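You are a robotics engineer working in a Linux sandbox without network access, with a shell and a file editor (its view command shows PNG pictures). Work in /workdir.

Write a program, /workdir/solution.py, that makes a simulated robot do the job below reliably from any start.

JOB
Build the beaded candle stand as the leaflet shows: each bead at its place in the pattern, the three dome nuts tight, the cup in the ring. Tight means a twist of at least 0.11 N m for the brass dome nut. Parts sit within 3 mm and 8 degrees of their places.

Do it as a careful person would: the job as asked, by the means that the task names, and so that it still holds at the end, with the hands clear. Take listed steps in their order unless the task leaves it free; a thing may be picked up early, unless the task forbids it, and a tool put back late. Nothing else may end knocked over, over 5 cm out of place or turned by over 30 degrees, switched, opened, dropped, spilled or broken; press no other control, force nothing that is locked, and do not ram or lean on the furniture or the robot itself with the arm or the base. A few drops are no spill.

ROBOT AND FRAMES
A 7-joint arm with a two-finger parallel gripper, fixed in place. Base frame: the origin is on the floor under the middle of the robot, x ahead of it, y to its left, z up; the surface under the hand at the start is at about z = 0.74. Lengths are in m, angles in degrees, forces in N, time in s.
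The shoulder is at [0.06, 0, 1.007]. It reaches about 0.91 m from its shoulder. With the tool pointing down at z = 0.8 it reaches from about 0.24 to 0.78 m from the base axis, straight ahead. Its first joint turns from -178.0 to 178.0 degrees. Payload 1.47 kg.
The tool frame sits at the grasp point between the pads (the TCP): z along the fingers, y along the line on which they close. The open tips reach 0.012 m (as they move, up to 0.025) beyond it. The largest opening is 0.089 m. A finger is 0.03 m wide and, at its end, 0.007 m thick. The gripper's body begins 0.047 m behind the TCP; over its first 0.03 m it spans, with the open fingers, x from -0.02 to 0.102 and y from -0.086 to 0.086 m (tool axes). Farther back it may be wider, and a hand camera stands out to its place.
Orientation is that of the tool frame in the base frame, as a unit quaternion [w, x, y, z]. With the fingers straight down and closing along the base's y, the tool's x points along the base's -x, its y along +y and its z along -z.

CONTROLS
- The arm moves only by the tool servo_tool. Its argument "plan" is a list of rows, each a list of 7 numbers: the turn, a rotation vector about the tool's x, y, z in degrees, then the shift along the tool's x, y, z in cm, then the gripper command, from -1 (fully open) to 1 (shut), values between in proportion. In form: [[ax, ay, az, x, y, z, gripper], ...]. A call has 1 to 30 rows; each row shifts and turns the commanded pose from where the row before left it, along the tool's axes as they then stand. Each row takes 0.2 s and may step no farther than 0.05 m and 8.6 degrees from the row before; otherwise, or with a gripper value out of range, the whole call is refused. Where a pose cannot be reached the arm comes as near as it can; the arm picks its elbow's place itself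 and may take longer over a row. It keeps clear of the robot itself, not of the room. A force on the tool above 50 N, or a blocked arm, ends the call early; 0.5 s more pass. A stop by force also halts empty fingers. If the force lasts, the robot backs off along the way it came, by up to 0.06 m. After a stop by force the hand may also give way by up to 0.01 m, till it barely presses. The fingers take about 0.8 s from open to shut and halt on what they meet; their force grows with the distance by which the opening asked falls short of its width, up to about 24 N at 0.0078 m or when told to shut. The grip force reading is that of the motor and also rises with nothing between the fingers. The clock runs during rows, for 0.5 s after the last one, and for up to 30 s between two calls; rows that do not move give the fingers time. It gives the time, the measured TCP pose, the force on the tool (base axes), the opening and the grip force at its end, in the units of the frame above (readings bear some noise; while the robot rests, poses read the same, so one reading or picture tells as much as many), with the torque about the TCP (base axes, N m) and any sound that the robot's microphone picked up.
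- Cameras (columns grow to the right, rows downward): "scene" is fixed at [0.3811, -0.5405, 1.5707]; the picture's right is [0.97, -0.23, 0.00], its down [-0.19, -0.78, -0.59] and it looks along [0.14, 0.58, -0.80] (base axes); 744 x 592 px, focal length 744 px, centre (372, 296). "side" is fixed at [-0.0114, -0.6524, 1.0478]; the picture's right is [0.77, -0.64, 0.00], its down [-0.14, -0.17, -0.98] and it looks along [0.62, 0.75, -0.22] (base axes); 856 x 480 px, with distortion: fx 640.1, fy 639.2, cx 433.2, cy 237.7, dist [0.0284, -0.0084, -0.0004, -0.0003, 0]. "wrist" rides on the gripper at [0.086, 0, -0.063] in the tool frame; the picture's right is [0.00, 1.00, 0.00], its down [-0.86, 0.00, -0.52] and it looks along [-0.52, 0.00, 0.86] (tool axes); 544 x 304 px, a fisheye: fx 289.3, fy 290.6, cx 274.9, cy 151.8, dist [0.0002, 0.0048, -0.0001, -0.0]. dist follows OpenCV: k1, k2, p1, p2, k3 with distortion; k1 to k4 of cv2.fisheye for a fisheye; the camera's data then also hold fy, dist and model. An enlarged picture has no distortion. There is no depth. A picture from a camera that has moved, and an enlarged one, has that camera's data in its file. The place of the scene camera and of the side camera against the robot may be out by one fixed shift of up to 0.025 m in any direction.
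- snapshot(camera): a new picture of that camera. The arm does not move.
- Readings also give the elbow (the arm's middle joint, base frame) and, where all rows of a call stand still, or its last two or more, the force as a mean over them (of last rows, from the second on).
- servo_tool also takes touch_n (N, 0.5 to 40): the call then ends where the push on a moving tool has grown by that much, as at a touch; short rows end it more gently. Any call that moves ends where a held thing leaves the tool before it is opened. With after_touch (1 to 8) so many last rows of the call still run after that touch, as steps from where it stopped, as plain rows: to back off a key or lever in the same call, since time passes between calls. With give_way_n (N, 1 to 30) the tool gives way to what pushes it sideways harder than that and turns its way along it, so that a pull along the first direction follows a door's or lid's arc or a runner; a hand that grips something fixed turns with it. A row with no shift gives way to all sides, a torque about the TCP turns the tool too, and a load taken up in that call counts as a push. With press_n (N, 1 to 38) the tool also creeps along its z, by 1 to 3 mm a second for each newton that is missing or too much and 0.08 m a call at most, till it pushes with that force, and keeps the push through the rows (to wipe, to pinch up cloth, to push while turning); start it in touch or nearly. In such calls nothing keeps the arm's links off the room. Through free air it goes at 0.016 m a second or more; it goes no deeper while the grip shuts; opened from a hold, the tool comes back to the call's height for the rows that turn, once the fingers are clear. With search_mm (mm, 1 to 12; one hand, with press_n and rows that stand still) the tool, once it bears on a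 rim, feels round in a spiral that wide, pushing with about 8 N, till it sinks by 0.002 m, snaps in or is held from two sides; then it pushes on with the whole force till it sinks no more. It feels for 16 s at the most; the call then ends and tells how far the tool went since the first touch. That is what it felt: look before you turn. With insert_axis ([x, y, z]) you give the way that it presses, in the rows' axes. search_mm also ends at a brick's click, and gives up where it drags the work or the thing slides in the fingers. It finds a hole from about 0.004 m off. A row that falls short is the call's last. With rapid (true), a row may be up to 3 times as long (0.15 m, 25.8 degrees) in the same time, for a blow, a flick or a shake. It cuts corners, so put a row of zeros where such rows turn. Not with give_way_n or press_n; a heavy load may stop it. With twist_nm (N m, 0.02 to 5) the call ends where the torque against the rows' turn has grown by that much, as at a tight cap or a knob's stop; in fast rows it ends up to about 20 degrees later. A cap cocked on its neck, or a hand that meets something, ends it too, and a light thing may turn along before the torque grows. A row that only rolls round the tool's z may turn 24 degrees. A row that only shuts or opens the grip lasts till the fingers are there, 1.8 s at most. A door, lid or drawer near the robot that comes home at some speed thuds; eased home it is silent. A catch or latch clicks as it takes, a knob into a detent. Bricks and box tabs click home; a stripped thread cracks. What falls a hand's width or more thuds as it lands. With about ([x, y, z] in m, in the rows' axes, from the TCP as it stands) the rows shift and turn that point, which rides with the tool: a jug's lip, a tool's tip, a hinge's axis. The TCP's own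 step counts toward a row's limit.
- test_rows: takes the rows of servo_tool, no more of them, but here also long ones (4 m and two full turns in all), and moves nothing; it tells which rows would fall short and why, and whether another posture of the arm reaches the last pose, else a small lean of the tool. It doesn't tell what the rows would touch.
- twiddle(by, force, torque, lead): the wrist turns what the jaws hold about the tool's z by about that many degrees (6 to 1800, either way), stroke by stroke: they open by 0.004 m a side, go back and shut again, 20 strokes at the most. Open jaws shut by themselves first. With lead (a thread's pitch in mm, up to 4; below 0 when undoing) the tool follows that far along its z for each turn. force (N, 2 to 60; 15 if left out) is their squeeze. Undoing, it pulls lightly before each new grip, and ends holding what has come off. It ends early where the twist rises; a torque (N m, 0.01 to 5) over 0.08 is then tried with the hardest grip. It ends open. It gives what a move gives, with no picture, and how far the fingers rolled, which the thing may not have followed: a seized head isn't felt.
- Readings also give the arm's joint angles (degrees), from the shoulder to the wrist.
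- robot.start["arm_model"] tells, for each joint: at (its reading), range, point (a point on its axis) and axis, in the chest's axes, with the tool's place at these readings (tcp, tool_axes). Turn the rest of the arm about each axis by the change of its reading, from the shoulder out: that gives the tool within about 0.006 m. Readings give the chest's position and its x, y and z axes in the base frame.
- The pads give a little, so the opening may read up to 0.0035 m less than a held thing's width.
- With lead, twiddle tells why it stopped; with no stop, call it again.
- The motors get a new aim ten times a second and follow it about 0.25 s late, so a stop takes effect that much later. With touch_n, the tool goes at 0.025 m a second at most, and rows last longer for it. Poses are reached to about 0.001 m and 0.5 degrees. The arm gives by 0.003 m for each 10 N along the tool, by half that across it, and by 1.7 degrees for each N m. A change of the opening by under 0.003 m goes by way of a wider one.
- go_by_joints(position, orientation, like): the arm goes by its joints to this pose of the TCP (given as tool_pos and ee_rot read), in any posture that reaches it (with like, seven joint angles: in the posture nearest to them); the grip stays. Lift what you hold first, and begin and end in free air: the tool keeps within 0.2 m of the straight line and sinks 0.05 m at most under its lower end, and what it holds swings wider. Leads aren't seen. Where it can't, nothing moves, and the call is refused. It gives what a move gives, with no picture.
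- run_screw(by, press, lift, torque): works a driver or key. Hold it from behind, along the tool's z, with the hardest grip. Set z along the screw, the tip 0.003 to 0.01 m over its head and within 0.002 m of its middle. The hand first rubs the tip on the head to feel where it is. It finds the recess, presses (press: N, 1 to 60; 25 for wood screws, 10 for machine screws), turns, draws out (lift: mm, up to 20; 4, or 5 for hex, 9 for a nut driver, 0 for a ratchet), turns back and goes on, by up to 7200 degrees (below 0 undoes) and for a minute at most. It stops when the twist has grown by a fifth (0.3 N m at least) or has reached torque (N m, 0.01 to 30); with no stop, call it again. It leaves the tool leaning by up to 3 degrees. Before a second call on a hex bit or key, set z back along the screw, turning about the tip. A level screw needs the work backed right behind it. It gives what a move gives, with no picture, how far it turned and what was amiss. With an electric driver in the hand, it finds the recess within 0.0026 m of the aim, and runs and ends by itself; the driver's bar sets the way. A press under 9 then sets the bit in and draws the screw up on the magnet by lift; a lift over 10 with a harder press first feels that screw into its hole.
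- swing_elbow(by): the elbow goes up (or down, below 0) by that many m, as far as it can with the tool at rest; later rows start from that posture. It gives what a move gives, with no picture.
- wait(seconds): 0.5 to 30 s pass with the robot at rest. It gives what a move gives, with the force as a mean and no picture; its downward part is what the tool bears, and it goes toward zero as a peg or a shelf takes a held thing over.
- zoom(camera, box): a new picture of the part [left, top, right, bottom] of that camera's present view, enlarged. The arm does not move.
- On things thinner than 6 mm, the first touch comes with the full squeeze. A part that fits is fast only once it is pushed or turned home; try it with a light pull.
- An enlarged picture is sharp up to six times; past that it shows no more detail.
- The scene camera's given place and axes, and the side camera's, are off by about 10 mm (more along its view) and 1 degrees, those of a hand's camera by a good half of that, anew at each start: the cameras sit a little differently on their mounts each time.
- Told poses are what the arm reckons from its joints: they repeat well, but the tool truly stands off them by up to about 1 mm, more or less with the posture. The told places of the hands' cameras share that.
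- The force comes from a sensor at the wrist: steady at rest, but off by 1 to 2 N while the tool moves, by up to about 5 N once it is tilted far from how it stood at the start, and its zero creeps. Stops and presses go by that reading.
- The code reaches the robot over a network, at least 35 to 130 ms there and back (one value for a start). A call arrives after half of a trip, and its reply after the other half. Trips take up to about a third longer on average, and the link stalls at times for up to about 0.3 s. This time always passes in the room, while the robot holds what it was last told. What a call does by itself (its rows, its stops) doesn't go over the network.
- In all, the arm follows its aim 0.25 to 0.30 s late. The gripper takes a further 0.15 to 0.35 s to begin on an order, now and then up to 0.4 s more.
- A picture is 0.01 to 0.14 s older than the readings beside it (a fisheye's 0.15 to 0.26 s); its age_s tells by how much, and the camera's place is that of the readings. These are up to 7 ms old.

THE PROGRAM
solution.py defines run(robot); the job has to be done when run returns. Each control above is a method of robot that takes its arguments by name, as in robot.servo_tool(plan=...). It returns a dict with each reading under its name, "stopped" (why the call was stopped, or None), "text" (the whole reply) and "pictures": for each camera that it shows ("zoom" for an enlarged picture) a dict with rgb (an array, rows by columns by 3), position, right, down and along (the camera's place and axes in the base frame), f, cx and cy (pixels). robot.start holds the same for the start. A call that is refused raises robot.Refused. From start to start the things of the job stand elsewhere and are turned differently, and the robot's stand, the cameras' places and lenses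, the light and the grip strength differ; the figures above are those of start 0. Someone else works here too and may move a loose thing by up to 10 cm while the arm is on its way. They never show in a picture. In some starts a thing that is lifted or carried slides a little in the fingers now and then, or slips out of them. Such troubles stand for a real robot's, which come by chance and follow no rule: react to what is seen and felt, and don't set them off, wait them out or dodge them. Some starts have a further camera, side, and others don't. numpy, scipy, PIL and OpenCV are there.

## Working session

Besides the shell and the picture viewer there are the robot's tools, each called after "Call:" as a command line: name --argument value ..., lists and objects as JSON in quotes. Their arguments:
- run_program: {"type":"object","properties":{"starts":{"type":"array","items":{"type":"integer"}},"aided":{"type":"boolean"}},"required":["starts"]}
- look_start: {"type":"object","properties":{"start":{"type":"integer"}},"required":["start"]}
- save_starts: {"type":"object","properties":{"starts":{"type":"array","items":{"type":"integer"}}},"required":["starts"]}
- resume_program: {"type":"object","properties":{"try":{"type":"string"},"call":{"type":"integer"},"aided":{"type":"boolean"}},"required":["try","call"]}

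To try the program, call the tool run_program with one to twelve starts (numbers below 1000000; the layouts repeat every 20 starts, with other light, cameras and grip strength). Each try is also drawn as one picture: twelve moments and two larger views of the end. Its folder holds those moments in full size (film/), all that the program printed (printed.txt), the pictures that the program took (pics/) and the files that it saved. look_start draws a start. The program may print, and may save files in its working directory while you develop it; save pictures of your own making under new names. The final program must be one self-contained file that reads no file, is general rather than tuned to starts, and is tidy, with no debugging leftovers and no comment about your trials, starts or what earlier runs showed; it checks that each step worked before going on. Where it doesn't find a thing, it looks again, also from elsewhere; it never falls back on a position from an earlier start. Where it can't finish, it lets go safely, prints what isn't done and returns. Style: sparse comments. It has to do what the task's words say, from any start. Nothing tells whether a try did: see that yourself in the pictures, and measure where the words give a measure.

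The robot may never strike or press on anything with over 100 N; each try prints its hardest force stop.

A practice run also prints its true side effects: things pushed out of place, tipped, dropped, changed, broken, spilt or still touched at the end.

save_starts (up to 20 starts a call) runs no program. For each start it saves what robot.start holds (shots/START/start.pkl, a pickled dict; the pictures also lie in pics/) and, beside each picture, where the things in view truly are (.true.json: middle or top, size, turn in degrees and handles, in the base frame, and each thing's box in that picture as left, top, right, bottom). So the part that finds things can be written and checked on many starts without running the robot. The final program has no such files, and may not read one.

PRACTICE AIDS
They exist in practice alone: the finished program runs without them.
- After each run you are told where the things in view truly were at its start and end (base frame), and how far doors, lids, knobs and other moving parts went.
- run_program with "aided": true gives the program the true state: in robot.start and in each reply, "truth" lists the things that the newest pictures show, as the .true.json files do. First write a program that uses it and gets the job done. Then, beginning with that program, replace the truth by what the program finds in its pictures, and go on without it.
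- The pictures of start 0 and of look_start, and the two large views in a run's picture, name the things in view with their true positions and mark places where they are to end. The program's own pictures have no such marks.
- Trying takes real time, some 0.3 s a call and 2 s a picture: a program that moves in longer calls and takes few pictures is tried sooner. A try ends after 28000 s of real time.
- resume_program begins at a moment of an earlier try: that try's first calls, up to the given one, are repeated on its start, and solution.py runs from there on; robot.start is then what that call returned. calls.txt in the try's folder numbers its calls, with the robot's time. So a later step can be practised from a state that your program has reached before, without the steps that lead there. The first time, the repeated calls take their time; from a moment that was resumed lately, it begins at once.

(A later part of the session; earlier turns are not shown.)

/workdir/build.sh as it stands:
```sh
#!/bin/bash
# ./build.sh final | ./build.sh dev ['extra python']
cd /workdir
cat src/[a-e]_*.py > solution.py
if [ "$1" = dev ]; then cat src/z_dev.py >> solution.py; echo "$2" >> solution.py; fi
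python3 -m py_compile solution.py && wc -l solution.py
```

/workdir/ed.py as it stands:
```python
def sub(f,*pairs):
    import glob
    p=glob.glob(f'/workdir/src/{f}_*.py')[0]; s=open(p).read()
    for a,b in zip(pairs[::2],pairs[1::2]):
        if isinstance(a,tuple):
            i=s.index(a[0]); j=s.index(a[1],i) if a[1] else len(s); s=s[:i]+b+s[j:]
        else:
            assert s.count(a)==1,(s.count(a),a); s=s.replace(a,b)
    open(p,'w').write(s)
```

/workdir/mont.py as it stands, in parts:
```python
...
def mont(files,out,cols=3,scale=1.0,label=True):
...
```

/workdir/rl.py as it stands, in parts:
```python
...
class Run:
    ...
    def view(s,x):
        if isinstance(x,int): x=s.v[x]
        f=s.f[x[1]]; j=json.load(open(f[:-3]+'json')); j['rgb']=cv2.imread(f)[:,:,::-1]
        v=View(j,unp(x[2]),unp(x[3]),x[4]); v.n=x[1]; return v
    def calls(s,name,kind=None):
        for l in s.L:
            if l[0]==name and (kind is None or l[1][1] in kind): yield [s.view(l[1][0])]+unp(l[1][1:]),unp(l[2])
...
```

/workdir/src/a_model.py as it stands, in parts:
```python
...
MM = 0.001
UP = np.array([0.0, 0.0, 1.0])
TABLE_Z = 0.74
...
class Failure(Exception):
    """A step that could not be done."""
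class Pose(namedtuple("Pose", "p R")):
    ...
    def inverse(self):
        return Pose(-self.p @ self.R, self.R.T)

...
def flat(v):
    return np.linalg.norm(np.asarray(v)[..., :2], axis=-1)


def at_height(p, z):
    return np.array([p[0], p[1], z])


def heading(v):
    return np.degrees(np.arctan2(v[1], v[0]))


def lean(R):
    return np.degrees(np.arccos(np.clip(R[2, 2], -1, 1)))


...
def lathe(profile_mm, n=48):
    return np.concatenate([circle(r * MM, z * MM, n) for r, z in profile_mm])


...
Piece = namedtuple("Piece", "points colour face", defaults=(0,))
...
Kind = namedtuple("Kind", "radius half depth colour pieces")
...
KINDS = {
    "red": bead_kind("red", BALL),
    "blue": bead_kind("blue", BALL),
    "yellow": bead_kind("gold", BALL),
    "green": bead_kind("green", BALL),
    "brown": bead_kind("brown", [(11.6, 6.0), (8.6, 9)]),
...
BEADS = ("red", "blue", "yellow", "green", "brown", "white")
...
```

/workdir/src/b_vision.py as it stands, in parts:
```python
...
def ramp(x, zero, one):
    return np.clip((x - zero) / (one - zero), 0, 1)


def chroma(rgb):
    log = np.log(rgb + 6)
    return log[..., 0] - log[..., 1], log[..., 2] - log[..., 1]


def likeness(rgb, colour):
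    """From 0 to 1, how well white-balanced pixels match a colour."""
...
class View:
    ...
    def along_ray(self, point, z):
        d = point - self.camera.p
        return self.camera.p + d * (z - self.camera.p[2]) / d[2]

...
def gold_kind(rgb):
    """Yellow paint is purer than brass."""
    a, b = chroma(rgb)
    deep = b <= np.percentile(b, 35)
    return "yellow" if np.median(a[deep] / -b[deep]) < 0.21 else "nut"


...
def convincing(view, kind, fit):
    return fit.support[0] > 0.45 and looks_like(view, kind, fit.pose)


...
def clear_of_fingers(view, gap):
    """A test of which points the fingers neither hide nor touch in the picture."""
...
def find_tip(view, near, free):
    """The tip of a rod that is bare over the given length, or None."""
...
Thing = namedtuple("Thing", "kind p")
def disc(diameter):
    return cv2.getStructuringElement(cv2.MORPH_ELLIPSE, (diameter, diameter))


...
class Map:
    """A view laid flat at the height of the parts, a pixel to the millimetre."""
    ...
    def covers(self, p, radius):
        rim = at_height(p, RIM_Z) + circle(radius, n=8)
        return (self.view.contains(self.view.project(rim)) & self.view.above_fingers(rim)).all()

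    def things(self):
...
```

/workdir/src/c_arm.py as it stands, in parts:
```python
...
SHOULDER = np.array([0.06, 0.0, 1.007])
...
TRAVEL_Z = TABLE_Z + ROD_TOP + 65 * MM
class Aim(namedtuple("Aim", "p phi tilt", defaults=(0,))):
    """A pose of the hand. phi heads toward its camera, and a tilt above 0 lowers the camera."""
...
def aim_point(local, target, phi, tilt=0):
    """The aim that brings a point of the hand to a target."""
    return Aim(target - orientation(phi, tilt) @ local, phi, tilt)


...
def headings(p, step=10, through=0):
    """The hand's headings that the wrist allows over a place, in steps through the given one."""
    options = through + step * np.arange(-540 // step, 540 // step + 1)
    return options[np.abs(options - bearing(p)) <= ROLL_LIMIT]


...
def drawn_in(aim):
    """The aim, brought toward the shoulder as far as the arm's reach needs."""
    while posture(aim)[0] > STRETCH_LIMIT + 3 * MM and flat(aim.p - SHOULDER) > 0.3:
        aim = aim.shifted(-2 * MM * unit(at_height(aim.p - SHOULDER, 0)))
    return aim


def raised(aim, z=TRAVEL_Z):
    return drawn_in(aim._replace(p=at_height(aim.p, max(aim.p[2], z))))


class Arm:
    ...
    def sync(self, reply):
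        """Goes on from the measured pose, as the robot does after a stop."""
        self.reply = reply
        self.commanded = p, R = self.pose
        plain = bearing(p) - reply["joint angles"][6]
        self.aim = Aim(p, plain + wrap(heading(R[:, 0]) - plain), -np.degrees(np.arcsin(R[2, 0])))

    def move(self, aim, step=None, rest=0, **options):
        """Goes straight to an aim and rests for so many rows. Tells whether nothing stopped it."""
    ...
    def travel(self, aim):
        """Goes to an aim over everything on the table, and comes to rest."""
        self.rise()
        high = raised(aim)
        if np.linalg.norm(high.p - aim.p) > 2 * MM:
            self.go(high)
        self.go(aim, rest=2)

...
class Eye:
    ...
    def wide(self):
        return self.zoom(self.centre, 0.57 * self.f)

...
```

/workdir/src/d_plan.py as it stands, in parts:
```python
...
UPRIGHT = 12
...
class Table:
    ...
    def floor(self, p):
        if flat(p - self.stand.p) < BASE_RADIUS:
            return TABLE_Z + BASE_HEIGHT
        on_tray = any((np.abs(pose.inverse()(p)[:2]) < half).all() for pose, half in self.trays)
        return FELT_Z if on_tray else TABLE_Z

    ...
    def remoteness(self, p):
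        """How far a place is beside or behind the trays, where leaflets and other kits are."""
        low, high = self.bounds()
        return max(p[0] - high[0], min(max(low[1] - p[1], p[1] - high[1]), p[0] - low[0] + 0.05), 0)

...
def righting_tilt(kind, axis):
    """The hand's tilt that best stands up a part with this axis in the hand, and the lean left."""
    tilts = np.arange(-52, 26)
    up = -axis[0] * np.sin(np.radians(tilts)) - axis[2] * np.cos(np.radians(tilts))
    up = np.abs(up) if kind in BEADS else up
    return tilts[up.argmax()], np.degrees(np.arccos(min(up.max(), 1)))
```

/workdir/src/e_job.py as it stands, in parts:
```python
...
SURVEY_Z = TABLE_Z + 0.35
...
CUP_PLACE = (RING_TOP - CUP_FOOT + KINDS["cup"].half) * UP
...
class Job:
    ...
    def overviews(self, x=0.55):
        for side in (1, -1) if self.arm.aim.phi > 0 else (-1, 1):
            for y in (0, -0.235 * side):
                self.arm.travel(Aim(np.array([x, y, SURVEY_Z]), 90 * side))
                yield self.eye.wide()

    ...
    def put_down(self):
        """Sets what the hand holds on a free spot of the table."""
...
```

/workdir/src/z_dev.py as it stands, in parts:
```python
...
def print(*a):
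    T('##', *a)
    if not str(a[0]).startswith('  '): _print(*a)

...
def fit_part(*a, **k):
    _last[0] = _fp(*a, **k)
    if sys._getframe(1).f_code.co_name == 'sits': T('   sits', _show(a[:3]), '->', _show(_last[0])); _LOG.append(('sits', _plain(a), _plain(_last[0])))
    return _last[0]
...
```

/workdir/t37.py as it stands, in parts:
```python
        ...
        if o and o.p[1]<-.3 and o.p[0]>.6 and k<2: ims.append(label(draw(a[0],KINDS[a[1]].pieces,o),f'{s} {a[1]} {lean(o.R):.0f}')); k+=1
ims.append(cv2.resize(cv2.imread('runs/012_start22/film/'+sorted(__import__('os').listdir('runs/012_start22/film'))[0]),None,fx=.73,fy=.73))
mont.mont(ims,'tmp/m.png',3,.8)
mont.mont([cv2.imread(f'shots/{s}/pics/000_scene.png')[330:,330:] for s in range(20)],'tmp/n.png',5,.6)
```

```bash
cd /workdir && cat > e2.py <<'E'
from ed import sub
sub('a','CUP_FOOT = 8 * MM','CUP_FOOT = 11.3 * MM',
('    "cup": Kind(','    "ring": Kind('),
'''    "cup": Kind(26.3 * MM, 16.8 * MM, -4 * MM, "gold",
                [Piece(lathe([(23, -16.8), (26.2, -5.5), (26.2, 16.8)], 72), "gold"),
                 Piece(lathe([(26.2, 16.8)], 72), "edge", 1)]),
''')
sub('b',('def find_held(','def find_tip('),
'''def find_held(view, kind, held, gap):
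    """The pose in the hand of the part between the fingers, or None."""
    spread = {"ring": (5, 2, 3, 3, 3, 3), "cup": (5, 1, 2, 0.5, 3, 1),
              "nut": (5, 1, 0.01, 0.01, 0.01, 0.01)}.get(kind, (5, 2, 2, 3, 6, 20))
    before = view.hand @ held
    fit = fit_part(view, kind, before, spread, 8 * MM, view.hand.R, clear_of_fingers(view, gap))
    pose = fit.pose
    if kind == "nut":
        # Its sides mirror the dark fingers, so its size tells nothing of its distance.
        pose = Pose(view.along_ray(pose.p, before.p[2]), pose.R)
    return view.hand.inverse() @ pose if convincing(view, kind, fit) else None


def find_fitted(view, kind, due):
    """The pose of a part that should be on the stand, or None."""
    def keep(points):
        return (points[:, 2] > due.p[2]) | (kind != "cup")

    fit = fit_part(view, kind, due, (1, 1, 3, 0.3, 0.3, 20), 4 * MM, keep=keep)
    return fit.pose if convincing(view, kind, fit) else None


''',
('def spots(','class Map'),
'''def spots(score, valid, inner, outer, threshold):
    """Middles of the patches that fill a disc of the inner diameter but not the outer one."""
    def mean(kernel):
        total, seen = (cv2.filter2D(np.float32(a), -1, kernel / kernel.sum())
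                       for a in (score * valid, valid))
        return total / np.maximum(seen, 0.5)

    core = np.pad(disc(inner), (outer + 10 - inner) // 2)
    band = disc(outer + 10) - np.pad(disc(outer), 5)
    response = cv2.GaussianBlur(mean(core) - mean(band), (0, 0), 2.5)
    peaks = (response > threshold) & (response == cv2.dilate(response, np.ones((inner, inner))))
    return np.argwhere(peaks)


def patches(score):
    mask = cv2.morphologyEx((score > 0.5).astype(np.uint8), cv2.MORPH_OPEN, disc(3))
    return cv2.findContours(mask, cv2.RETR_EXTERNAL, cv2.CHAIN_APPROX_NONE)[0]


''',
('        found = []\n\n        def filled','def find_trays'),
'''        other_kits = [cv2.convexHull(patch) for patch in patches(likeness(rgb, "blue") * valid)
                      if cv2.contourArea(patch) > 4000]
        found = []

        def filled(score, size=15):
            return cv2.morphologyEx(np.float32(score * valid), cv2.MORPH_CLOSE, disc(size))

        def add(kind, score, *shape):
            for i, j in spots(score, valid, *shape).tolist():
                taken = any(flat(t.p - grid[i, j]) < (36 if t.kind == "cup" else 15) * MM
                            for t in found if t.kind not in ("base", "ring"))
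                foreign = any(cv2.pointPolygonTest(kit, (j, i), False) > 0 for kit in other_kits)
                if self.covers(grid[i, j], 13 * MM) and not taken and not foreign:
                    name = kind or gold_kind(rgb[max(i - 8, 0):i + 9, max(j - 8, 0):j + 9])
                    found.append(Thing(name, grid[i, j]))

        gold = likeness(rgb, "gold")
        add("base", filled(likeness(rgb, "grey")), 141, 171, 0.7)
        add("ring", filled(likeness(rgb, "brown")), 125, 145, 0.6)
        add("cup", filled(gold, 31), 47, 71, 0.7)
        add(None, filled(gold), 17, 31, 0.55)
        for colour in ("red", "blue", "green", "brown"):
            add(colour, filled(likeness(rgb, colour)), 17, 31, 0.55)
        blue = cv2.morphologyEx(np.log(rgb[..., 2] + 6), cv2.MORPH_CLOSE, disc(11))
        bright = ramp(cv2.morphologyEx(blue, cv2.MORPH_TOPHAT, disc(29)), 0.08, 0.28)
        add("white", bright * filled(likeness(rgb, "white"), 3), 15, 29, 0.55)
        return found


''',
'''    mask = cv2.morphologyEx((felt > 0.5).astype(np.uint8), cv2.MORPH_OPEN, disc(3))
    trays = []
    for contour in cv2.findContours(mask, cv2.RETR_EXTERNAL, cv2.CHAIN_APPROX_NONE)[0]:
        cells = np.ascontiguousarray(contour[:, 0, ::-1])''','''    trays = []
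    for patch in patches(felt):
        cells = np.ascontiguousarray(patch[:, 0, ::-1])''')
sub('c','Tells whether nothing stopped it.','Tells whether it got there.',
('            if self.reply["stopped"]:\n','        # Rows are relative'),
'''            if self.reply["stopped"] or np.linalg.norm(self.pose.p - path[first:first + 30][-1]) > 6 * MM:
                self.sync(self.reply)
                return False
        self.aim = drawn_in(aim)
        return np.linalg.norm(self.aim.p - aim.p) < MM

    def go(self, aim, **options):
        if not self.move(aim, **options):
            raise Failure(f"the arm did not get there ({self.reply['stopped'] or 'out of reach'})")
''',
'        rows = []\n','        rows, path = [], []\n',
'''            rows.append(row.tolist())
        rows += [[0.0] * 6 + rows[-1][6:]] * rest
''','''            rows.append(row.tolist())
            path.append(goal.p)
        rows += [[0.0] * 6 + rows[-1][6:]] * rest
        path += path[-1:] * rest
''',
('    def reset_posture(','        x, y, z, w = Rot'),
'''    def twisted(self):
        """The elbow wanders as the arm works, until a joint would come to its end."""
        return abs(self.reply["joint angles"][2]) > 35

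    def reset_posture(self, aim):
        self.move(raised(self.aim, aim.p[2]))
''')
sub('d','''                for depth in (7 * MM, 3 * MM):
''','''                for depth in np.minimum([7 * MM, 3 * MM], ring.p[2] - self.floor(ring.p) - 1.5 * MM):
''','def put_down(self, kind, held, hand):','def put_down(self, kind, held, hand, gap):',
'        gap = 2 * KINDS[kind].radius\n        down','        down','room > gap / 2 + 0.03','room > KINDS[kind].radius + 0.03')
sub('e','self.table.put_down(self.kind, self.held, self.arm.aim)','self.table.put_down(self.kind, self.held, self.arm.aim, self.arm.gap)',
('    def overviews(','    def balance_colours'),
'''    def overviews(self, round_=0):
        x, stops = SURVEYS[round_]
        for side in (1, -1) if self.arm.aim.phi > 0 else (-1, 1):
            for y in stops:
                self.arm.travel(drawn_in(Aim(np.array([x, -y * side, SURVEY_Z]), 90 * side)))
                yield self.eye.wide()

''',
'SURVEY_Z = TABLE_Z + 0.35\n','SURVEY_Z = TABLE_Z + 0.35\nSURVEYS = ((0.55, (0, 0.235)), (0.45, (-0.1, 0.13, 0.36)), (0.62, (-0.05, 0.18, 0.4)))\nHOME = Aim(np.array([0.55, 0.0, TRAVEL_Z + 0.06]), 0)\n',
'def survey(self, x=0.55):','def survey(self, round_=0):','self.overviews(x):','self.overviews(round_):',
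('        for x in (0.55, 0.42, None):','        raise Failure(f"no {kind} part'),
'''        for round_ in range(len(SURVEYS) + 1):
            places = [t.p for t in self.table.loose if t.kind == kind]
            if places:
                return min(places, key=lambda p: flat(p - SHOULDER) + 3 * self.table.remoteness(p))
            if round_ < len(SURVEYS):
                self.survey(round_)
''',
'''            if lean(-held.R) > UPRIGHT:
                raise Failure("the part sits askew in the fingers")''','''            if not self.well_held():
                raise Failure("the part has shifted in the fingers")''',
'''                centred = kind in BEADS or kind == "ring" or abs(self.held.p[0]) < 2 * MM
                if self.arm.aim.tilt == 0 and lean(-self.held.R) < UPRIGHT and centred:''','''                if self.arm.aim.tilt == 0 and self.well_held():''',
'    def check_hold(self):','''    def well_held(self):
        """Whether the part is upright in the hand, and a nut also on the wrist's axis."""
        return lean(-self.held.R) < UPRIGHT and (self.kind != "nut" or abs(self.held.p[0]) < 2 * MM)

    def check_hold(self):''',
'''        return aim_point(self.held(-KINDS[self.kind].half * UP), target, phi)''',
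'''        tilt = righting_tilt(self.kind, self.held.R[:, 2])[0]
        underside = self.held(-KINDS[self.kind].half * UP)
        return aim_point(underside, target, phi, tilt if abs(tilt) > 3 else 0)''',
'PALM), 12 * MM)','PALM), 7 * MM)',
'sorted(headings(bore, 60, heading(self.table.stand.R[:, 0])), key=abs)','sorted(headings(bore, 60, heading(self.table.stand.R[:, 1])), key=abs)',
'''            self.table.loose = []
        self.kind = self.held = None

''','''            self.table.loose = []
        self.kind = self.held = None
        if arm.twisted():
            arm.reset_posture(HOME)

''')
E
python3 e2.py && cat > t38.py <<'E'
from rl import *
r=Run('012_start31')
for a,o in list(r.calls('find_held',['nut','cup'])):
    h=find_held(*a); print(a[1],(a[2].p/MM).round(2),(h.p/MM).round(2),round(lean(-h.R),1))
for a,o in list(r.calls('find_fitted',['cup'])):
    due=Pose(at_height(a[2].p,TABLE_Z+CUP_PLACE[2]),a[2].R); h=find_fitted(a[0],'cup',due); print(h and ((h.p-due.p)/MM).round(2))
for s in (22,21):
  r=Run(f'012_start{s}'); k=0
  for n in [n for n in sorted(r.v) if n<39]:
    v=r.view(n)
    if v.f<500 and v.hand.p[2]>1 and k<6:
        k+=1; t0=time.process_time(); m=Map(v); T=m.things(); print(n,v.hand.p.round(2),round(time.process_time()-t0,2),[(t.kind,t.p[:2].round(3).tolist()) for t in T if t.kind in('ring','cup','base','nut') and t.p[0]<.8])
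E
python3 t38.py
```

```text
nut [-0.06  0.   17.69] [-0.5  -0.1  17.69] 0.1
nut [-0.11  0.   17.69] [-0.9  -0.1  17.69] 0.2
nut [ 0.64  0.   17.79] [-0.58 -0.11 17.79] 0.2
cup [ 0.47  0.   24.44] [-0.35  0.01 25.27] 0.2
[ 2.01 -0.43  0.39]
[ 1.3  -1.11  0.83]
[ 1.28  0.29 -0.18]
[ 0.12 -1.11  0.64]
[ 0.14 -0.99  0.66]
5 [ 0.55 -0.    1.09] 0.43 [('base', [0.602, 0.027]), ('cup', [0.578, -0.15]), ('nut', [0.381, -0.043]), ('nut', [0.432, -0.188]), ('nut', [0.519, -0.173])]
8 [ 0.55 -0.24  1.09] 0.43 [('cup', [0.581, -0.136]), ('nut', [0.431, -0.193]), ('nut', [0.519, -0.172]), ('nut', [0.692, -0.351]), ('nut', [0.705, -0.416])]
10 [ 0.55 -0.    1.09] 0.42 [('base', [0.612, 0.033]), ('nut', [0.39, -0.041])]
22 [0.55 0.   1.09] 0.43 [('base', [0.607, 0.031]), ('nut', [0.386, -0.044])]
24 [0.55 0.24 1.09] 0.44 []
26 [ 0.55 -0.    1.09] 0.43 [('base', [0.607, 0.03]), ('cup', [0.584, -0.147]), ('nut', [0.386, -0.041]), ('nut', [0.437, -0.187]), ('nut', [0.524, -0.171])]
5 [ 0.55 -0.    1.09] 0.43 [('base', [0.605, -0.019]), ('cup', [0.547, -0.193]), ('nut', [0.449, -0.106]), ('nut', [0.478, 0.015])]
16 [ 0.55 -0.    1.09] 0.4 [('base', [0.607, -0.019]), ('nut', [0.48, 0.01])]
18 [0.55 0.24 1.09] 0.4 []
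20 [ 0.55 -0.    1.09] 0.4 [('base', [0.607, -0.021]), ('nut', [0.452, -0.108]), ('nut', [0.481, 0.012])]
22 [ 0.55 -0.24  1.09] 0.4 [('ring', [0.697, -0.221]), ('cup', [0.552, -0.186]), ('nut', [0.51, -0.296]), ('nut', [0.696, -0.4])]
24 [0.55 0.   1.09] 0.4 [('base', [0.608, -0.021]), ('nut', [0.453, -0.108]), ('nut', [0.481, 0.012])]
```

```bash
cd /workdir && cat > t39.py <<'E'
from rl import *
r=Run('012_start22'); ims=[]
for n in (26,28):
    m=Map(r.view(n)); s=likeness(m.rgb,'brown'); valid=m.valid
    def mean(kernel):
        total, seen = (cv2.filter2D(np.float32(a), -1, kernel / kernel.sum()) for a in (s * valid, valid))
        return total / np.maximum(seen, 0.5)
    R=mean(np.pad(disc(125),15))-mean(disc(155)-np.pad(disc(145),5)); print(R.max(),np.unravel_index(R.argmax(),R.shape),spots(s,valid,125,145,.6))
    print([cv2.contourArea(p) for p in patches(likeness(m.rgb,'blue')*valid)])
    ims+=[(m.rgb*valid[...,None])[:,:,::-1].clip(0,255).astype(np.uint8)[250:,200:800],np.dstack([R.clip(0,1)*255,likeness(m.rgb,'blue')*valid*255,R*0]).astype(np.uint8)[250:,200:800]]
    print([t for t in m.things() if t.kind in ('ring','nut')])
mont.mont(ims,'tmp/m.png',2,.8)
E
python3 t39.py
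```

```text
0.80403876 (515, 524) [[516 525]]
[]
[Thing(kind='nut', p=array([ 0.386, -0.041,  0.752])), Thing(kind='nut', p=array([ 0.437, -0.187,  0.752])), Thing(kind='nut', p=array([ 0.524, -0.171,  0.752]))]
0.808303 (514, 529) [[516 529]]
[]
[Thing(kind='nut', p=array([ 0.436, -0.19 ,  0.752])), Thing(kind='nut', p=array([ 0.523, -0.17 ,  0.752])), Thing(kind='nut', p=array([ 0.697, -0.348,  0.752])), Thing(kind='nut', p=array([ 0.711, -0.414,  0.752]))]
```

View /workdir/tmp/m.png

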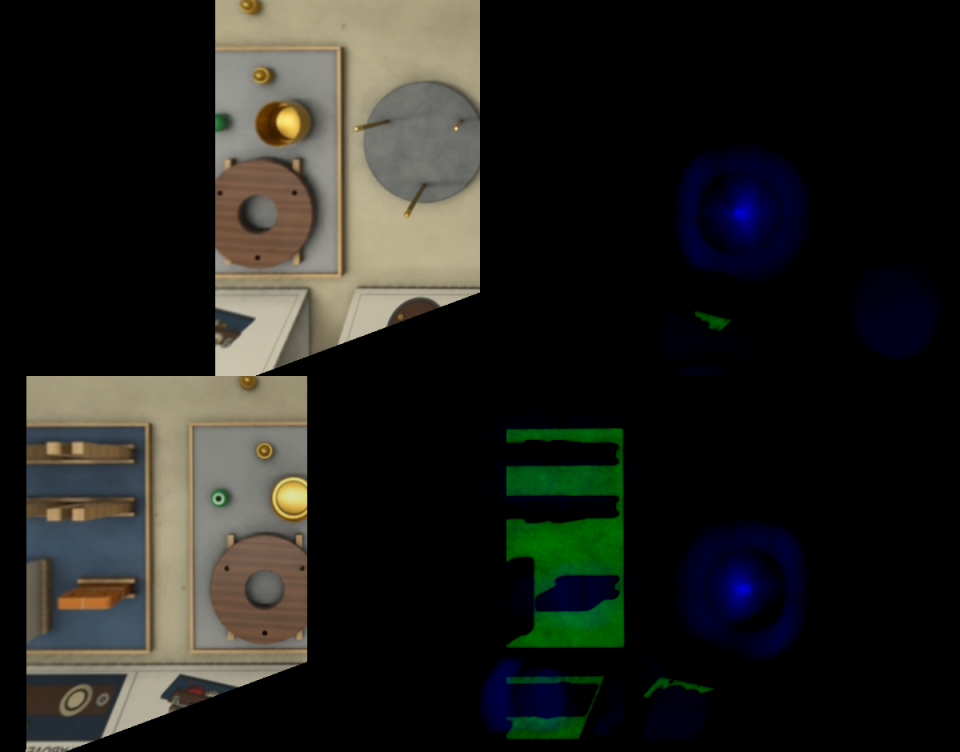

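```bash
cd /workdir && python3 - <<'E'
from ed import sub
sub('b','''cv2.filter2D(np.float32(a), -1, kernel / kernel.sum())
''','''cv2.filter2D(np.float32(a), -1, kernel / kernel.sum(), borderType=cv2.BORDER_CONSTANT)
''','def patches(score):','def patches(mask):','(score > 0.5).astype(np.uint8)','mask.astype(np.uint8)','patches(felt)','patches(felt > 0.5)',
'patches(likeness(rgb, "blue") * valid)','patches(likeness(rgb, "blue") * valid > 0.2)')
E
python3 t38.py | tail -12; cat > t40.py <<'E'
from rl import *
for s in (21,22,31,38):
  r=Run(f'012_start{s}'); ck=pickle.load(open(r.d+'/ck.pkl','rb'))
  for n in [n for n in sorted(r.v) if ck[1]['call']<n][:4]:
    m=Map(r.view(n)); a,b=chroma(m.rgb); g=(likeness(m.rgb,'grey')>.9)&m.valid; bl=(b>.1)&m.valid&(Map.GRID[...,1]<-.25)
    print(s,n,np.percentile(b[g],[50,99]).round(3),bl.sum()>5000 and np.percentile(b[bl],[10,50]).round(2),[int(cv2.contourArea(p)) for p in patches(likeness(m.rgb,'blue')*m.valid>.2) if cv2.contourArea(p)>1500])
E
python3 t40.py
```

```text
5 [ 0.55 -0.    1.09] 0.37 [('base', [0.602, 0.027]), ('ring', [0.691, -0.173]), ('cup', [0.578, -0.15]), ('nut', [0.381, -0.043]), ('nut', [0.432, -0.188]), ('nut', [0.519, -0.173])]
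8 [ 0.55 -0.24  1.09] 0.38 [('ring', [0.692, -0.174]), ('cup', [0.581, -0.135]), ('nut', [0.431, -0.193]), ('nut', [0.519, -0.172])]
10 [ 0.55 -0.    1.09] 0.38 [('base', [0.612, 0.033]), ('nut', [0.39, -0.041])]
22 [0.55 0.   1.09] 0.4 [('base', [0.607, 0.031]), ('nut', [0.386, -0.044])]
24 [0.55 0.24 1.09] 0.41 []
26 [ 0.55 -0.    1.09] 0.4 [('base', [0.607, 0.03]), ('ring', [0.697, -0.175]), ('cup', [0.584, -0.147]), ('nut', [0.386, -0.041]), ('nut', [0.437, -0.187]), ('nut', [0.524, -0.171])]
5 [ 0.55 -0.    1.09] 0.39 [('base', [0.605, -0.019]), ('cup', [0.547, -0.193]), ('nut', [0.449, -0.106]), ('nut', [0.478, 0.015])]
16 [ 0.55 -0.    1.09] 0.37 [('base', [0.607, -0.019]), ('nut', [0.48, 0.01])]
18 [0.55 0.24 1.09] 0.37 []
20 [ 0.55 -0.    1.09] 0.37 [('base', [0.607, -0.021]), ('nut', [0.452, -0.108]), ('nut', [0.481, 0.012])]
22 [ 0.55 -0.24  1.09] 0.38 [('ring', [0.697, -0.221]), ('cup', [0.552, -0.186]), ('nut', [0.51, -0.296])]
24 [0.55 0.   1.09] 0.38 [('base', [0.608, -0.021]), ('nut', [0.453, -0.108]), ('nut', [0.481, 0.012])]
21 16 [-0.068 -0.052] False []
21 18 [-0.073 -0.043] False []
21 20 [-0.061 -0.052] False []
21 22 [-0.056  0.026] [0.12 0.14] [11153]
22 22 [-0.051 -0.037] False []
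22 24 [-0.059 -0.04 ] False []
22 26 [-0.045 -0.035] False []
22 28 [-0.042  0.032] [0.13 0.15] [2259, 23152]
31 16 [-0.065 -0.037] False []
31 18 [-0.069 -0.027] False []
31 20 [-0.059 -0.041] False []
31 22 [-0.054  0.007] [0.12 0.14] [2045, 2517]
38 16 [-0.073 -0.059] False []
38 18 [-0.079 -0.045] False []
38 20 [-0.067 -0.058] False []
38 22 [-0.061  0.018] [0.12 0.13] [2609, 3292, 1640]
```

```bash
cd /workdir && python3 - <<'E'
from ed import sub
sub('b','valid > 0.2)','valid > 0.05)')
E
./build.sh dev
```

```text
1547 solution.py
```

Call:
run_program --starts '[23,24,25,26,27,28,29,30]'

```text
start 23: the program ran to its end; ended at 1451 s after 662 calls; force stops 0; side effects: none; picture: runs/014_start23/film.png
truly, at the start (base frame, m): brown wooden bead middle [0.74, 0.128, 0.757], turned -90.0 degrees; brown wooden bead middle [0.387, 0.163, 0.749], turned -106.0 degrees; brown wooden bead middle [0.623, 0.195, 0.757], turned 149.0 degrees; red round bead middle [0.578, 0.128, 0.757], turned -90.0 degrees; yellow round bead middle [0.519, 0.299, 0.749], turned 94.0 degrees; blue round bead middle [0.578, 0.242, 0.757], turned -90.0 degrees; blue round bead middle [0.669, 0.231, 0.757], turned -40.0 degrees; red round bead middle [0.76, 0.181, 0.757], turned 164.0 degrees; yellow round bead middle [0.521, 0.158, 0.757], turned 98.0 degrees; yellow round bead middle [0.578, 0.185, 0.757], turned -90.0 degrees; blue round bead middle [0.735, 0.36, 0.749], turned 49.0 degrees; red round bead middle [0.697, 0.117, 0.757], turned -72.0 degrees; white faceted bead middle [0.632, 0.128, 0.757], turned -90.0 degrees; white faceted bead middle [0.686, 0.185, 0.757], turned -90.0 degrees; white faceted bead middle [0.484, 0.362, 0.749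], turned 152.0 degrees; wooden top ring middle [0.692, -0.22, 0.762], turned -90.0 degrees
truly, at the end (base frame, m): brown wooden bead middle [0.659, -0.02, 0.768], turned 107.0 degrees; brown wooden bead middle [0.581, -0.066, 0.768], turned -6.0 degrees; brown wooden bead middle [0.58, 0.024, 0.768], turned 140.0 degrees; red round bead middle [0.659, -0.02, 0.786], turned -166.0 degrees; yellow round bead middle [0.659, -0.021, 0.822], turned -176.0 degrees; blue round bead middle [0.581, -0.066, 0.786], turned -1.0 degrees; blue round bead middle [0.659, -0.02, 0.804], turned 51.0 degrees; red round bead middle [0.581, -0.065, 0.822], turned 164.0 degrees; yellow round bead middle [0.58, 0.024, 0.786], turned 106.0 degrees; yellow round bead middle [0.581, -0.065, 0.804], turned -90.0 degrees; blue round bead middle [0.58, 0.024, 0.822], turned 150.0 degrees; red round bead middle [0.581, 0.024, 0.804], turned -167.0 degrees; white faceted bead middle [0.581, -0.065, 0.84], turned -160.0 degrees; white faceted bead middle [0.581, 0.024, 0.84], turned -90.0 degrees; white faceted bead middle [0.659, -0.02, 0.84], turned 151.0 degrees; wooden top ring middle [0.606, -0.02, 0.853], turned -90.0 degrees
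cup: the cup part did not go in
cup: the cup part did not go in
cup: the cup part did not go in
The stand is built.

start 24: the program ran to its end; ended at 1372 s after 622 calls; force stops 0; side effects: none; picture: runs/014_start24/film.png
truly, at the start (base frame, m): brown wooden bead middle [0.753, 0.027, 0.757], turned 8.0 degrees; brown wooden bead middle [0.524, 0.085, 0.757], turned -90.0 degrees; brown wooden bead middle [0.632, 0.085, 0.757], turned -90.0 degrees; red round bead middle [0.578, 0.028, 0.757], turned -90.0 degrees; yellow round bead middle [0.383, 0.176, 0.749], turned 119.0 degrees; blue round bead middle [0.578, 0.142, 0.757], turned -90.0 degrees; blue round bead middle [0.686, 0.126, 0.757], turned -22.0 degrees; red round bead middle [0.757, 0.1, 0.757], turned 99.0 degrees; yellow round bead middle [0.434, 0.087, 0.749], turned 84.0 degrees; yellow round bead middle [0.578, 0.085, 0.757], turned -90.0 degrees; blue round bead middle [0.744, 0.171, 0.758], turned -11.0 degrees; red round bead middle [0.686, 0.028, 0.757], turned -90.0 degrees; white faceted bead middle [0.628, 0.005, 0.757], turned -70.0 degrees; white faceted bead middle [0.686, 0.085, 0.757], turned -90.0 degrees; white faceted bead middle [0.577, 0.198, 0.749], turned -131.0 degrees; wooden top ring middle [0.692, -0.32, 0.762], turned -90.0 degrees
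truly, at the end (base frame, m): brown wooden bead middle [0.658, -0.121, 0.768], turned -135.0 degrees; brown wooden bead middle [0.58, -0.166, 0.768], turned -147.0 degrees; brown wooden bead middle [0.58, -0.076, 0.768], turned -40.0 degrees; red round bead middle [0.658, -0.121, 0.786], turned -163.0 degrees; yellow round bead middle [0.658, -0.121, 0.822], turned -168.0 degrees; blue round bead middle [0.58, -0.166, 0.786], turned -60.0 degrees; blue round bead middle [0.658, -0.12, 0.804], turned 51.0 degrees; red round bead middle [0.58, -0.166, 0.822], turned 40.0 degrees; yellow round bead middle [0.58, -0.076, 0.786], turned 22.0 degrees; yellow round bead middle [0.58, -0.166, 0.804], turned -146.0 degrees; blue round bead middle [0.58, -0.076, 0.822], turned -178.0 degrees; red round bead middle [0.58, -0.076, 0.804], turned -32.0 degrees; white faceted bead middle [0.579, -0.166, 0.84], turned 141.0 degrees; white faceted bead middle [0.579, -0.076, 0.84], turned -34.0 degrees; white faceted bead middle [0.658, -0.121, 0.84], turned -39.0 degrees; wooden top ring middle [0.606, -0.121, 0.853], turned -90.0 degrees
yellow bead on the front left rod: the arm did not get there (stopped in row 9: the held thing left the tool; the commanded pose is now the measured one)
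cup: the cup part did not go in
The stand is built.

start 25: the program ran to its end; ended at 1309 s after 543 calls; force stops 0; side effects: none; picture: runs/014_start25/film.png
truly, at the start (base frame, m): brown wooden bead middle [0.745, 0.094, 0.757], turned -10.0 degrees; brown wooden bead middle [0.433, 0.191, 0.749], turned -162.0 degrees; brown wooden bead middle [0.632, 0.135, 0.757], turned -90.0 degrees; red round bead middle [0.578, 0.078, 0.757], turned -90.0 degrees; yellow round bead middle [0.508, 0.21, 0.757], turned -67.0 degrees; blue round bead middle [0.578, 0.192, 0.757], turned -90.0 degrees; blue round bead middle [0.706, 0.204, 0.757], turned -33.0 degrees; red round bead middle [0.757, 0.149, 0.757], turned 18.0 degrees; yellow round bead middle [0.401, 0.125, 0.749], turned -82.0 degrees; yellow round bead middle [0.578, 0.135, 0.757], turned -90.0 degrees; blue round bead middle [0.749, 0.317, 0.749], turned 122.0 degrees; red round bead middle [0.686, 0.078, 0.757], turned -90.0 degrees; white faceted bead middle [0.621, 0.05, 0.757], turned -68.0 degrees; white faceted bead middle [0.686, 0.135, 0.757], turned -90.0 degrees; white faceted bead middle [0.651, 0.298, 0.749], turned -17.0 degrees; wooden top ring middle [0.692, -0.27, 0.762], turned -90.0 degrees
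truly, at the end (base frame, m): brown wooden bead middle [0.657, -0.073, 0.768], turned -169.0 degrees; brown wooden bead middle [0.576, -0.114, 0.768], turned -140.0 degrees; brown wooden bead middle [0.58, -0.024, 0.768], turned -95.0 degrees; red round bead middle [0.656, -0.074, 0.786], turned -93.0 degrees; yellow round bead middle [0.577, -0.115, 0.804], turned -129.0 degrees; blue round bead middle [0.576, -0.115, 0.786], turned -60.0 degrees; blue round bead middle [0.656, -0.073, 0.804], turned 54.0 degrees; red round bead middle [0.577, -0.115, 0.822], turned 146.0 degrees; yellow round bead middle [0.581, -0.024, 0.786], turned -13.0 degrees; yellow round bead middle [0.657, -0.073, 0.822], turned -93.0 degrees; blue round bead middle [0.581, -0.025, 0.822], turned -140.0 degrees; red round bead middle [0.58, -0.025, 0.804], turned -34.0 degrees; white faceted bead middle [0.577, -0.115, 0.84], turned -130.0 degrees; white faceted bead middle [0.581, -0.025, 0.84], turned -32.0 degrees; white faceted bead middle [0.656, -0.074, 0.84], turned -17.0 degrees; wooden top ring middle [0.605, -0.071, 0.853], turned -93.0 degrees
dome nut on the front right rod: the nut did not get tight (the grip shut on nothing)
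cup: the cup part did not go in
The stand is built.

start 26: the program ran to its end; ended at 223 s after 165 calls; force stops 0; side effects: none; picture: runs/014_start26/film.png
truly, at the start (base frame, m): brown wooden bead middle [0.729, 0.244, 0.757], turned 42.0 degrees; brown wooden bead middle [0.475, 0.276, 0.749], turned 169.0 degrees; brown wooden bead middle [0.623, 0.322, 0.757], turned 37.0 degrees; red round bead middle [0.588, 0.215, 0.757], turned -31.0 degrees; yellow round bead middle [0.45, 0.369, 0.749], turned 69.0 degrees; blue round bead middle [0.578, 0.342, 0.757], turned -90.0 degrees; blue round bead middle [0.714, 0.431, 0.749], turned 43.0 degrees; red round bead middle [0.74, 0.285, 0.757], turned -90.0 degrees; yellow round bead middle [0.431, 0.068, 0.749], turned -110.0 degrees; yellow round bead middle [0.578, 0.285, 0.757], turned -90.0 degrees; blue round bead middle [0.761, 0.352, 0.757], turned -122.0 degrees; red round bead middle [0.674, 0.235, 0.757], turned 13.0 degrees; white faceted bead middle [0.632, 0.228, 0.757], turned -90.0 degrees; white faceted bead middle [0.686, 0.285, 0.757], turned -90.0 degrees; white faceted bead middle [0.625, 0.445, 0.749], turned 107.0 degrees; wooden top ring middle [0.692, -0.12, 0.762], turned -90.0 degrees
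truly, at the end (base frame, m): brown wooden bead middle [0.729, 0.244, 0.757], turned 42.0 degrees; brown wooden bead middle [0.581, 0.036, 0.768], turned 164.0 degrees; brown wooden bead middle [0.581, 0.125, 0.768], turned 31.0 degrees; red round bead middle [0.588, 0.215, 0.757], turned -31.0 degrees; yellow round bead middle [0.45, 0.369, 0.749], turned 69.0 degrees; blue round bead middle [0.578, 0.342, 0.757], turned -90.0 degrees; blue round bead middle [0.714, 0.431, 0.749], turned 43.0 degrees; red round bead middle [0.74, 0.285, 0.757], turned -90.0 degrees; yellow round bead middle [0.431, 0.068, 0.749], turned -110.0 degrees; yellow round bead middle [0.578, 0.285, 0.757], turned -90.0 degrees; blue round bead middle [0.761, 0.352, 0.757], turned -122.0 degrees; red round bead middle [0.674, 0.235, 0.757], turned 13.0 degrees; white faceted bead middle [0.632, 0.228, 0.757], turned -90.0 degrees; white faceted bead middle [0.686, 0.285, 0.757], turned -90.0 degrees; white faceted bead middle [0.625, 0.445, 0.749], turned 107.0 degrees; wooden top ring middle [0.692, -0.12, 0.762], turned -90.0 degrees
brown bead on the back rod: the arm did not get there (out of reach)
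brown bead on the back rod: the arm did not get there (out of reach)
brown bead on the back rod: the arm did not get there (out of reach)
brown bead on the back rod: the arm did not get there (out of reach)
brown bead on the back rod: the arm did not get there (out of reach)
Not done: brown bead on the back rod; blue bead on the front right rod; yellow bead on the front left rod; red bead on the back rod; yellow bead on the front right rod; red bead on the front left rod; blue bead on the back rod; red bead on the front right rod; blue bead on the front left rod; yellow bead on the back rod; white bead on the front right rod; white bead on the front left rod; white bead on the back rod; ring; dome nut on the front right rod; dome nut on the front left rod; dome nut on the back rod; cup

start 27: the program ran to its end; ended at 1401 s after 707 calls; force stops 0; side effects: none; picture: runs/014_start27/film.png
truly, at the start (base frame, m): brown wooden bead middle [0.738, 0.01, 0.757], turned -7.0 degrees; brown wooden bead middle [0.441, 0.147, 0.749], turned 29.0 degrees; brown wooden bead middle [0.632, 0.085, 0.757], turned -90.0 degrees; red round bead middle [0.578, 0.028, 0.757], turned -90.0 degrees; yellow round bead middle [0.493, 0.232, 0.749], turned -130.0 degrees; blue round bead middle [0.578, 0.142, 0.757], turned -90.0 degrees; blue round bead middle [0.68, 0.225, 0.749], turned -119.0 degrees; red round bead middle [0.74, 0.085, 0.757], turned -90.0 degrees; yellow round bead middle [0.535, 0.069, 0.757], turned 115.0 degrees; yellow round bead middle [0.578, 0.085, 0.757], turned -90.0 degrees; blue round bead middle [0.71, 0.147, 0.757], turned 10.0 degrees; red round bead middle [0.686, 0.028, 0.757], turned -90.0 degrees; white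 faceted bead middle [0.632, 0.028, 0.757], turned -90.0 degrees; white faceted bead middle [0.686, 0.085, 0.757], turned -90.0 degrees; white faceted bead middle [0.632, 0.142, 0.757], turned -90.0 degrees; wooden top ring middle [0.692, -0.32, 0.762], turned -90.0 degrees
truly, at the end (base frame, m): brown wooden bead middle [0.58, -0.076, 0.768], turned 76.0 degrees; brown wooden bead middle [0.658, -0.12, 0.768], turned 42.0 degrees; brown wooden bead middle [0.581, -0.166, 0.768], turned -150.0 degrees; red round bead middle [0.658, -0.119, 0.786], turned -161.0 degrees; yellow round bead middle [0.659, -0.12, 0.822], turned -130.0 degrees; blue round bead middle [0.581, -0.165, 0.786], turned -60.0 degrees; blue round bead middle [0.58, -0.075, 0.822], turned -30.0 degrees; red round bead middle [0.581, -0.165, 0.822], turned 121.0 degrees; yellow round bead middle [0.58, -0.076, 0.786], turned 127.0 degrees; yellow round bead middle [0.581, -0.165, 0.804], turned -149.0 degrees; blue round bead middle [0.659, -0.12, 0.804], turned 102.0 degrees; red round bead middle [0.58, -0.075, 0.804], turned -30.0 degrees; white faceted bead middle [0.581, -0.165, 0.84], turned -80.0 degrees; white faceted bead middle [0.659, -0.12, 0.84], turned -90.0 degrees; white faceted bead middle [0.58, -0.075, 0.84], turned 2.0 degrees; wooden top ring middle [0.607, -0.12, 0.853], turned -90.0 degrees
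dome nut on the front left rod: the arm did not get there (out of reach)
dome nut on the front left rod: the arm did not get there (out of reach)
dome nut on the back rod: the arm did not get there (out of reach)
dome nut on the back rod: the arm did not get there (out of reach)
The stand is built.

start 28: the program ran to its end; ended at 264 s after 184 calls; force stops 0; side effects: none; picture: runs/014_start28/film.png
truly, at the start (base frame, m): brown wooden bead middle [0.74, 0.178, 0.757], turned -90.0 degrees; brown wooden bead middle [0.405, 0.173, 0.749], turned 71.0 degrees; brown wooden bead middle [0.632, 0.235, 0.757], turned -90.0 degrees; red round bead middle [0.578, 0.178, 0.757], turned -90.0 degrees; yellow round bead middle [0.309, 0.141, 0.749], turned -133.0 degrees; blue round bead middle [0.486, 0.363, 0.749], turned -136.0 degrees; blue round bead middle [0.71, 0.379, 0.749], turned -27.0 degrees; red round bead middle [0.74, 0.235, 0.757], turned -90.0 degrees; yellow round bead middle [0.524, 0.178, 0.757], turned -90.0 degrees; yellow round bead middle [0.578, 0.235, 0.757], turned -90.0 degrees; blue round bead middle [0.715, 0.271, 0.757], turned -87.0 degrees; red round bead middle [0.691, 0.188, 0.757], turned -173.0 degrees; white faceted bead middle [0.64, 0.189, 0.757], turned 110.0 degrees; white faceted bead middle [0.686, 0.235, 0.757], turned -90.0 degrees; white faceted bead middle [0.632, 0.292, 0.757], turned -90.0 degrees; wooden top ring middle [0.692, -0.17, 0.762], turned -90.0 degrees
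truly, at the end (base frame, m): brown wooden bead middle [0.659, 0.03, 0.768], turned 104.0 degrees; brown wooden bead middle [0.581, -0.015, 0.768], turned 105.0 degrees; brown wooden bead middle [0.581, 0.075, 0.768], turned -30.0 degrees; red round bead middle [0.578, 0.178, 0.757], turned -90.0 degrees; yellow round bead middle [0.309, 0.141, 0.749], turned -133.0 degrees; blue round bead middle [0.566, 0.396, 0.749], turned -136.0 degrees; blue round bead middle [0.71, 0.379, 0.749], turned -27.0 degrees; red round bead middle [0.74, 0.235, 0.757], turned -90.0 degrees; yellow round bead middle [0.524, 0.178, 0.757], turned -90.0 degrees; yellow round bead middle [0.578, 0.235, 0.757], turned -90.0 degrees; blue round bead middle [0.715, 0.271, 0.757], turned -87.0 degrees; red round bead middle [0.691, 0.188, 0.757], turned -173.0 degrees; white faceted bead middle [0.64, 0.189, 0.757], turned 110.0 degrees; white faceted bead middle [0.686, 0.235, 0.757], turned -90.0 degrees; white faceted bead middle [0.632, 0.292, 0.757], turned -90.0 degrees; wooden top ring middle [0.692, -0.17, 0.762], turned -90.0 degrees
blue bead on the front right rod: the arm did not get there (out of reach)
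blue bead on the front right rod: the arm did not get there (out of reach)
blue bead on the front right rod: the arm did not get there (out of reach)
blue bead on the front right rod: the arm did not get there (out of reach)
blue bead on the front right rod: the arm did not get there (out of reach)
Not done: blue bead on the front right rod; yellow bead on the front left rod; red bead on the back rod; yellow bead on the front right rod; red bead on the front left rod; blue bead on the back rod; red bead on the front right rod; blue bead on the front left rod; yellow bead on the back rod; white bead on the front right rod; white bead on the front left rod; white bead on the back rod; ring; dome nut on the front right rod; dome nut on the front left rod; dome nut on the back rod; cup

start 29: the program ran to its end; ended at 1325 s after 589 calls; force stops 0; side effects: none; picture: runs/014_start29/film.png
truly, at the start (base frame, m): brown wooden bead middle [0.805, 0.11, 0.757], turned -79.0 degrees; brown wooden bead middle [0.574, 0.185, 0.757], turned -90.0 degrees; brown wooden bead middle [0.682, 0.185, 0.757], turned -90.0 degrees; red round bead middle [0.595, 0.134, 0.757], turned 67.0 degrees; yellow round bead middle [0.432, 0.216, 0.749], turned -27.0 degrees; blue round bead middle [0.618, 0.341, 0.749], turned -97.0 degrees; blue round bead middle [0.701, 0.362, 0.749], turned 6.0 degrees; red round bead middle [0.79, 0.185, 0.757], turned -90.0 degrees; yellow round bead middle [0.488, 0.059, 0.749], turned -174.0 degrees; yellow round bead middle [0.628, 0.185, 0.757], turned -90.0 degrees; blue round bead middle [0.79, 0.242, 0.757], turned -90.0 degrees; red round bead middle [0.739, 0.103, 0.757], turned 111.0 degrees; white faceted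 bead middle [0.688, 0.118, 0.757], turned 106.0 degrees; white faceted bead middle [0.736, 0.185, 0.757], turned -90.0 degrees; white faceted bead middle [0.698, 0.248, 0.757], turned 121.0 degrees; wooden top ring middle [0.737, -0.24, 0.762], turned -92.0 degrees
truly, at the end (base frame, m): brown wooden bead middle [0.71, -0.021, 0.768], turned 124.0 degrees; brown wooden bead middle [0.631, -0.064, 0.768], turned -93.0 degrees; brown wooden bead middle [0.634, 0.026, 0.768], turned -30.0 degrees; red round bead middle [0.71, -0.021, 0.786], turned 10.0 degrees; yellow round bead middle [0.633, 0.026, 0.786], turned 32.0 degrees; blue round bead middle [0.71, -0.021, 0.804], turned -101.0 degrees; blue round bead middle [0.633, 0.026, 0.822], turned 85.0 degrees; red round bead middle [0.63, -0.064, 0.822], turned -91.0 degrees; yellow round bead middle [0.631, -0.064, 0.804], turned -170.0 degrees; yellow round bead middle [0.71, -0.021, 0.822], turned -92.0 degrees; blue round bead middle [0.631, -0.064, 0.786], turned -95.0 degrees; red round bead middle [0.633, 0.026, 0.804], turned 19.0 degrees; white faceted bead middle [0.63, -0.064, 0.84], turned 14.0 degrees; white faceted bead middle [0.71, -0.021, 0.84], turned -91.0 degrees; white faceted bead middle [0.633, 0.026, 0.84], turned -149.0 degrees; wooden top ring middle [0.657, -0.019, 0.853], turned -91.0 degrees
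cup: the cup part did not go in
The stand is built.

start 30: the program ran to its end; ended at 480 s after 317 calls; force stops 0; side effects: none; picture: runs/014_start30/film.png
truly, at the start (base frame, m): brown wooden bead middle [0.756, 0.128, 0.757], turned 165.0 degrees; brown wooden bead middle [0.4, 0.149, 0.749], turned -129.0 degrees; brown wooden bead middle [0.632, 0.185, 0.757], turned -90.0 degrees; red round bead middle [0.578, 0.102, 0.757], turned 179.0 degrees; yellow round bead middle [0.511, 0.325, 0.749], turned -81.0 degrees; blue round bead middle [0.543, 0.306, 0.751], turned 6.0 degrees; blue round bead middle [0.686, 0.242, 0.757], turned -90.0 degrees; red round bead middle [0.74, 0.185, 0.757], turned -90.0 degrees; yellow round bead middle [0.524, 0.128, 0.757], turned -90.0 degrees; yellow round bead middle [0.601, 0.226, 0.757], turned 34.0 degrees; blue round bead middle [0.776, 0.338, 0.749], turned -123.0 degrees; red round bead middle [0.678, 0.109, 0.757], turned 96.0 degrees; white faceted bead middle [0.632, 0.128, 0.757], turned -90.0 degrees; white faceted bead middle [0.686, 0.185, 0.757], turned -90.0 degrees; white faceted bead middle [0.714, 0.323, 0.749], turned 46.0 degrees; wooden top ring middle [0.692, -0.22, 0.762], turned -90.0 degrees
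truly, at the end (base frame, m): brown wooden bead middle [0.659, -0.02, 0.768], turned -17.0 degrees; brown wooden bead middle [0.581, -0.065, 0.768], turned -14.0 degrees; brown wooden bead middle [0.582, 0.025, 0.768], turned -73.0 degrees; red round bead middle [0.659, -0.02, 0.786], turned 84.0 degrees; yellow round bead middle [0.511, 0.325, 0.749], turned -81.0 degrees; blue round bead middle [0.581, -0.065, 0.786], turned 54.0 degrees; blue round bead middle [0.659, -0.02, 0.804], turned 1.0 degrees; red round bead middle [0.74, 0.185, 0.757], turned -90.0 degrees; yellow round bead middle [0.581, 0.026, 0.786], turned -90.0 degrees; yellow round bead middle [0.581, -0.065, 0.804], turned 35.0 degrees; blue round bead middle [0.776, 0.338, 0.749], turned -123.0 degrees; red round bead middle [0.581, 0.025, 0.804], turned 15.0 degrees; white faceted bead middle [0.632, 0.128, 0.757], turned -90.0 degrees; white faceted bead middle [0.686, 0.185, 0.757], turned -90.0 degrees; white faceted bead middle [0.714, 0.323, 0.749], turned 46.0 degrees; wooden top ring middle [0.692, -0.22, 0.762], turned -90.0 degrees
red bead on the front right rod: the arm did not get there (out of reach)
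red bead on the front right rod: the arm did not get there (out of reach)
red bead on the front right rod: the arm did not get there (out of reach)
red bead on the front right rod: the arm did not get there (out of reach)
red bead on the front right rod: the arm did not get there (out of reach)
Not done: red bead on the front right rod; blue bead on the front left rod; yellow bead on the back rod; white bead on the front right rod; white bead on the front left rod; white bead on the back rod; ring; dome nut on the front right rod; dome nut on the front left rod; dome nut on the back rod; cup
```

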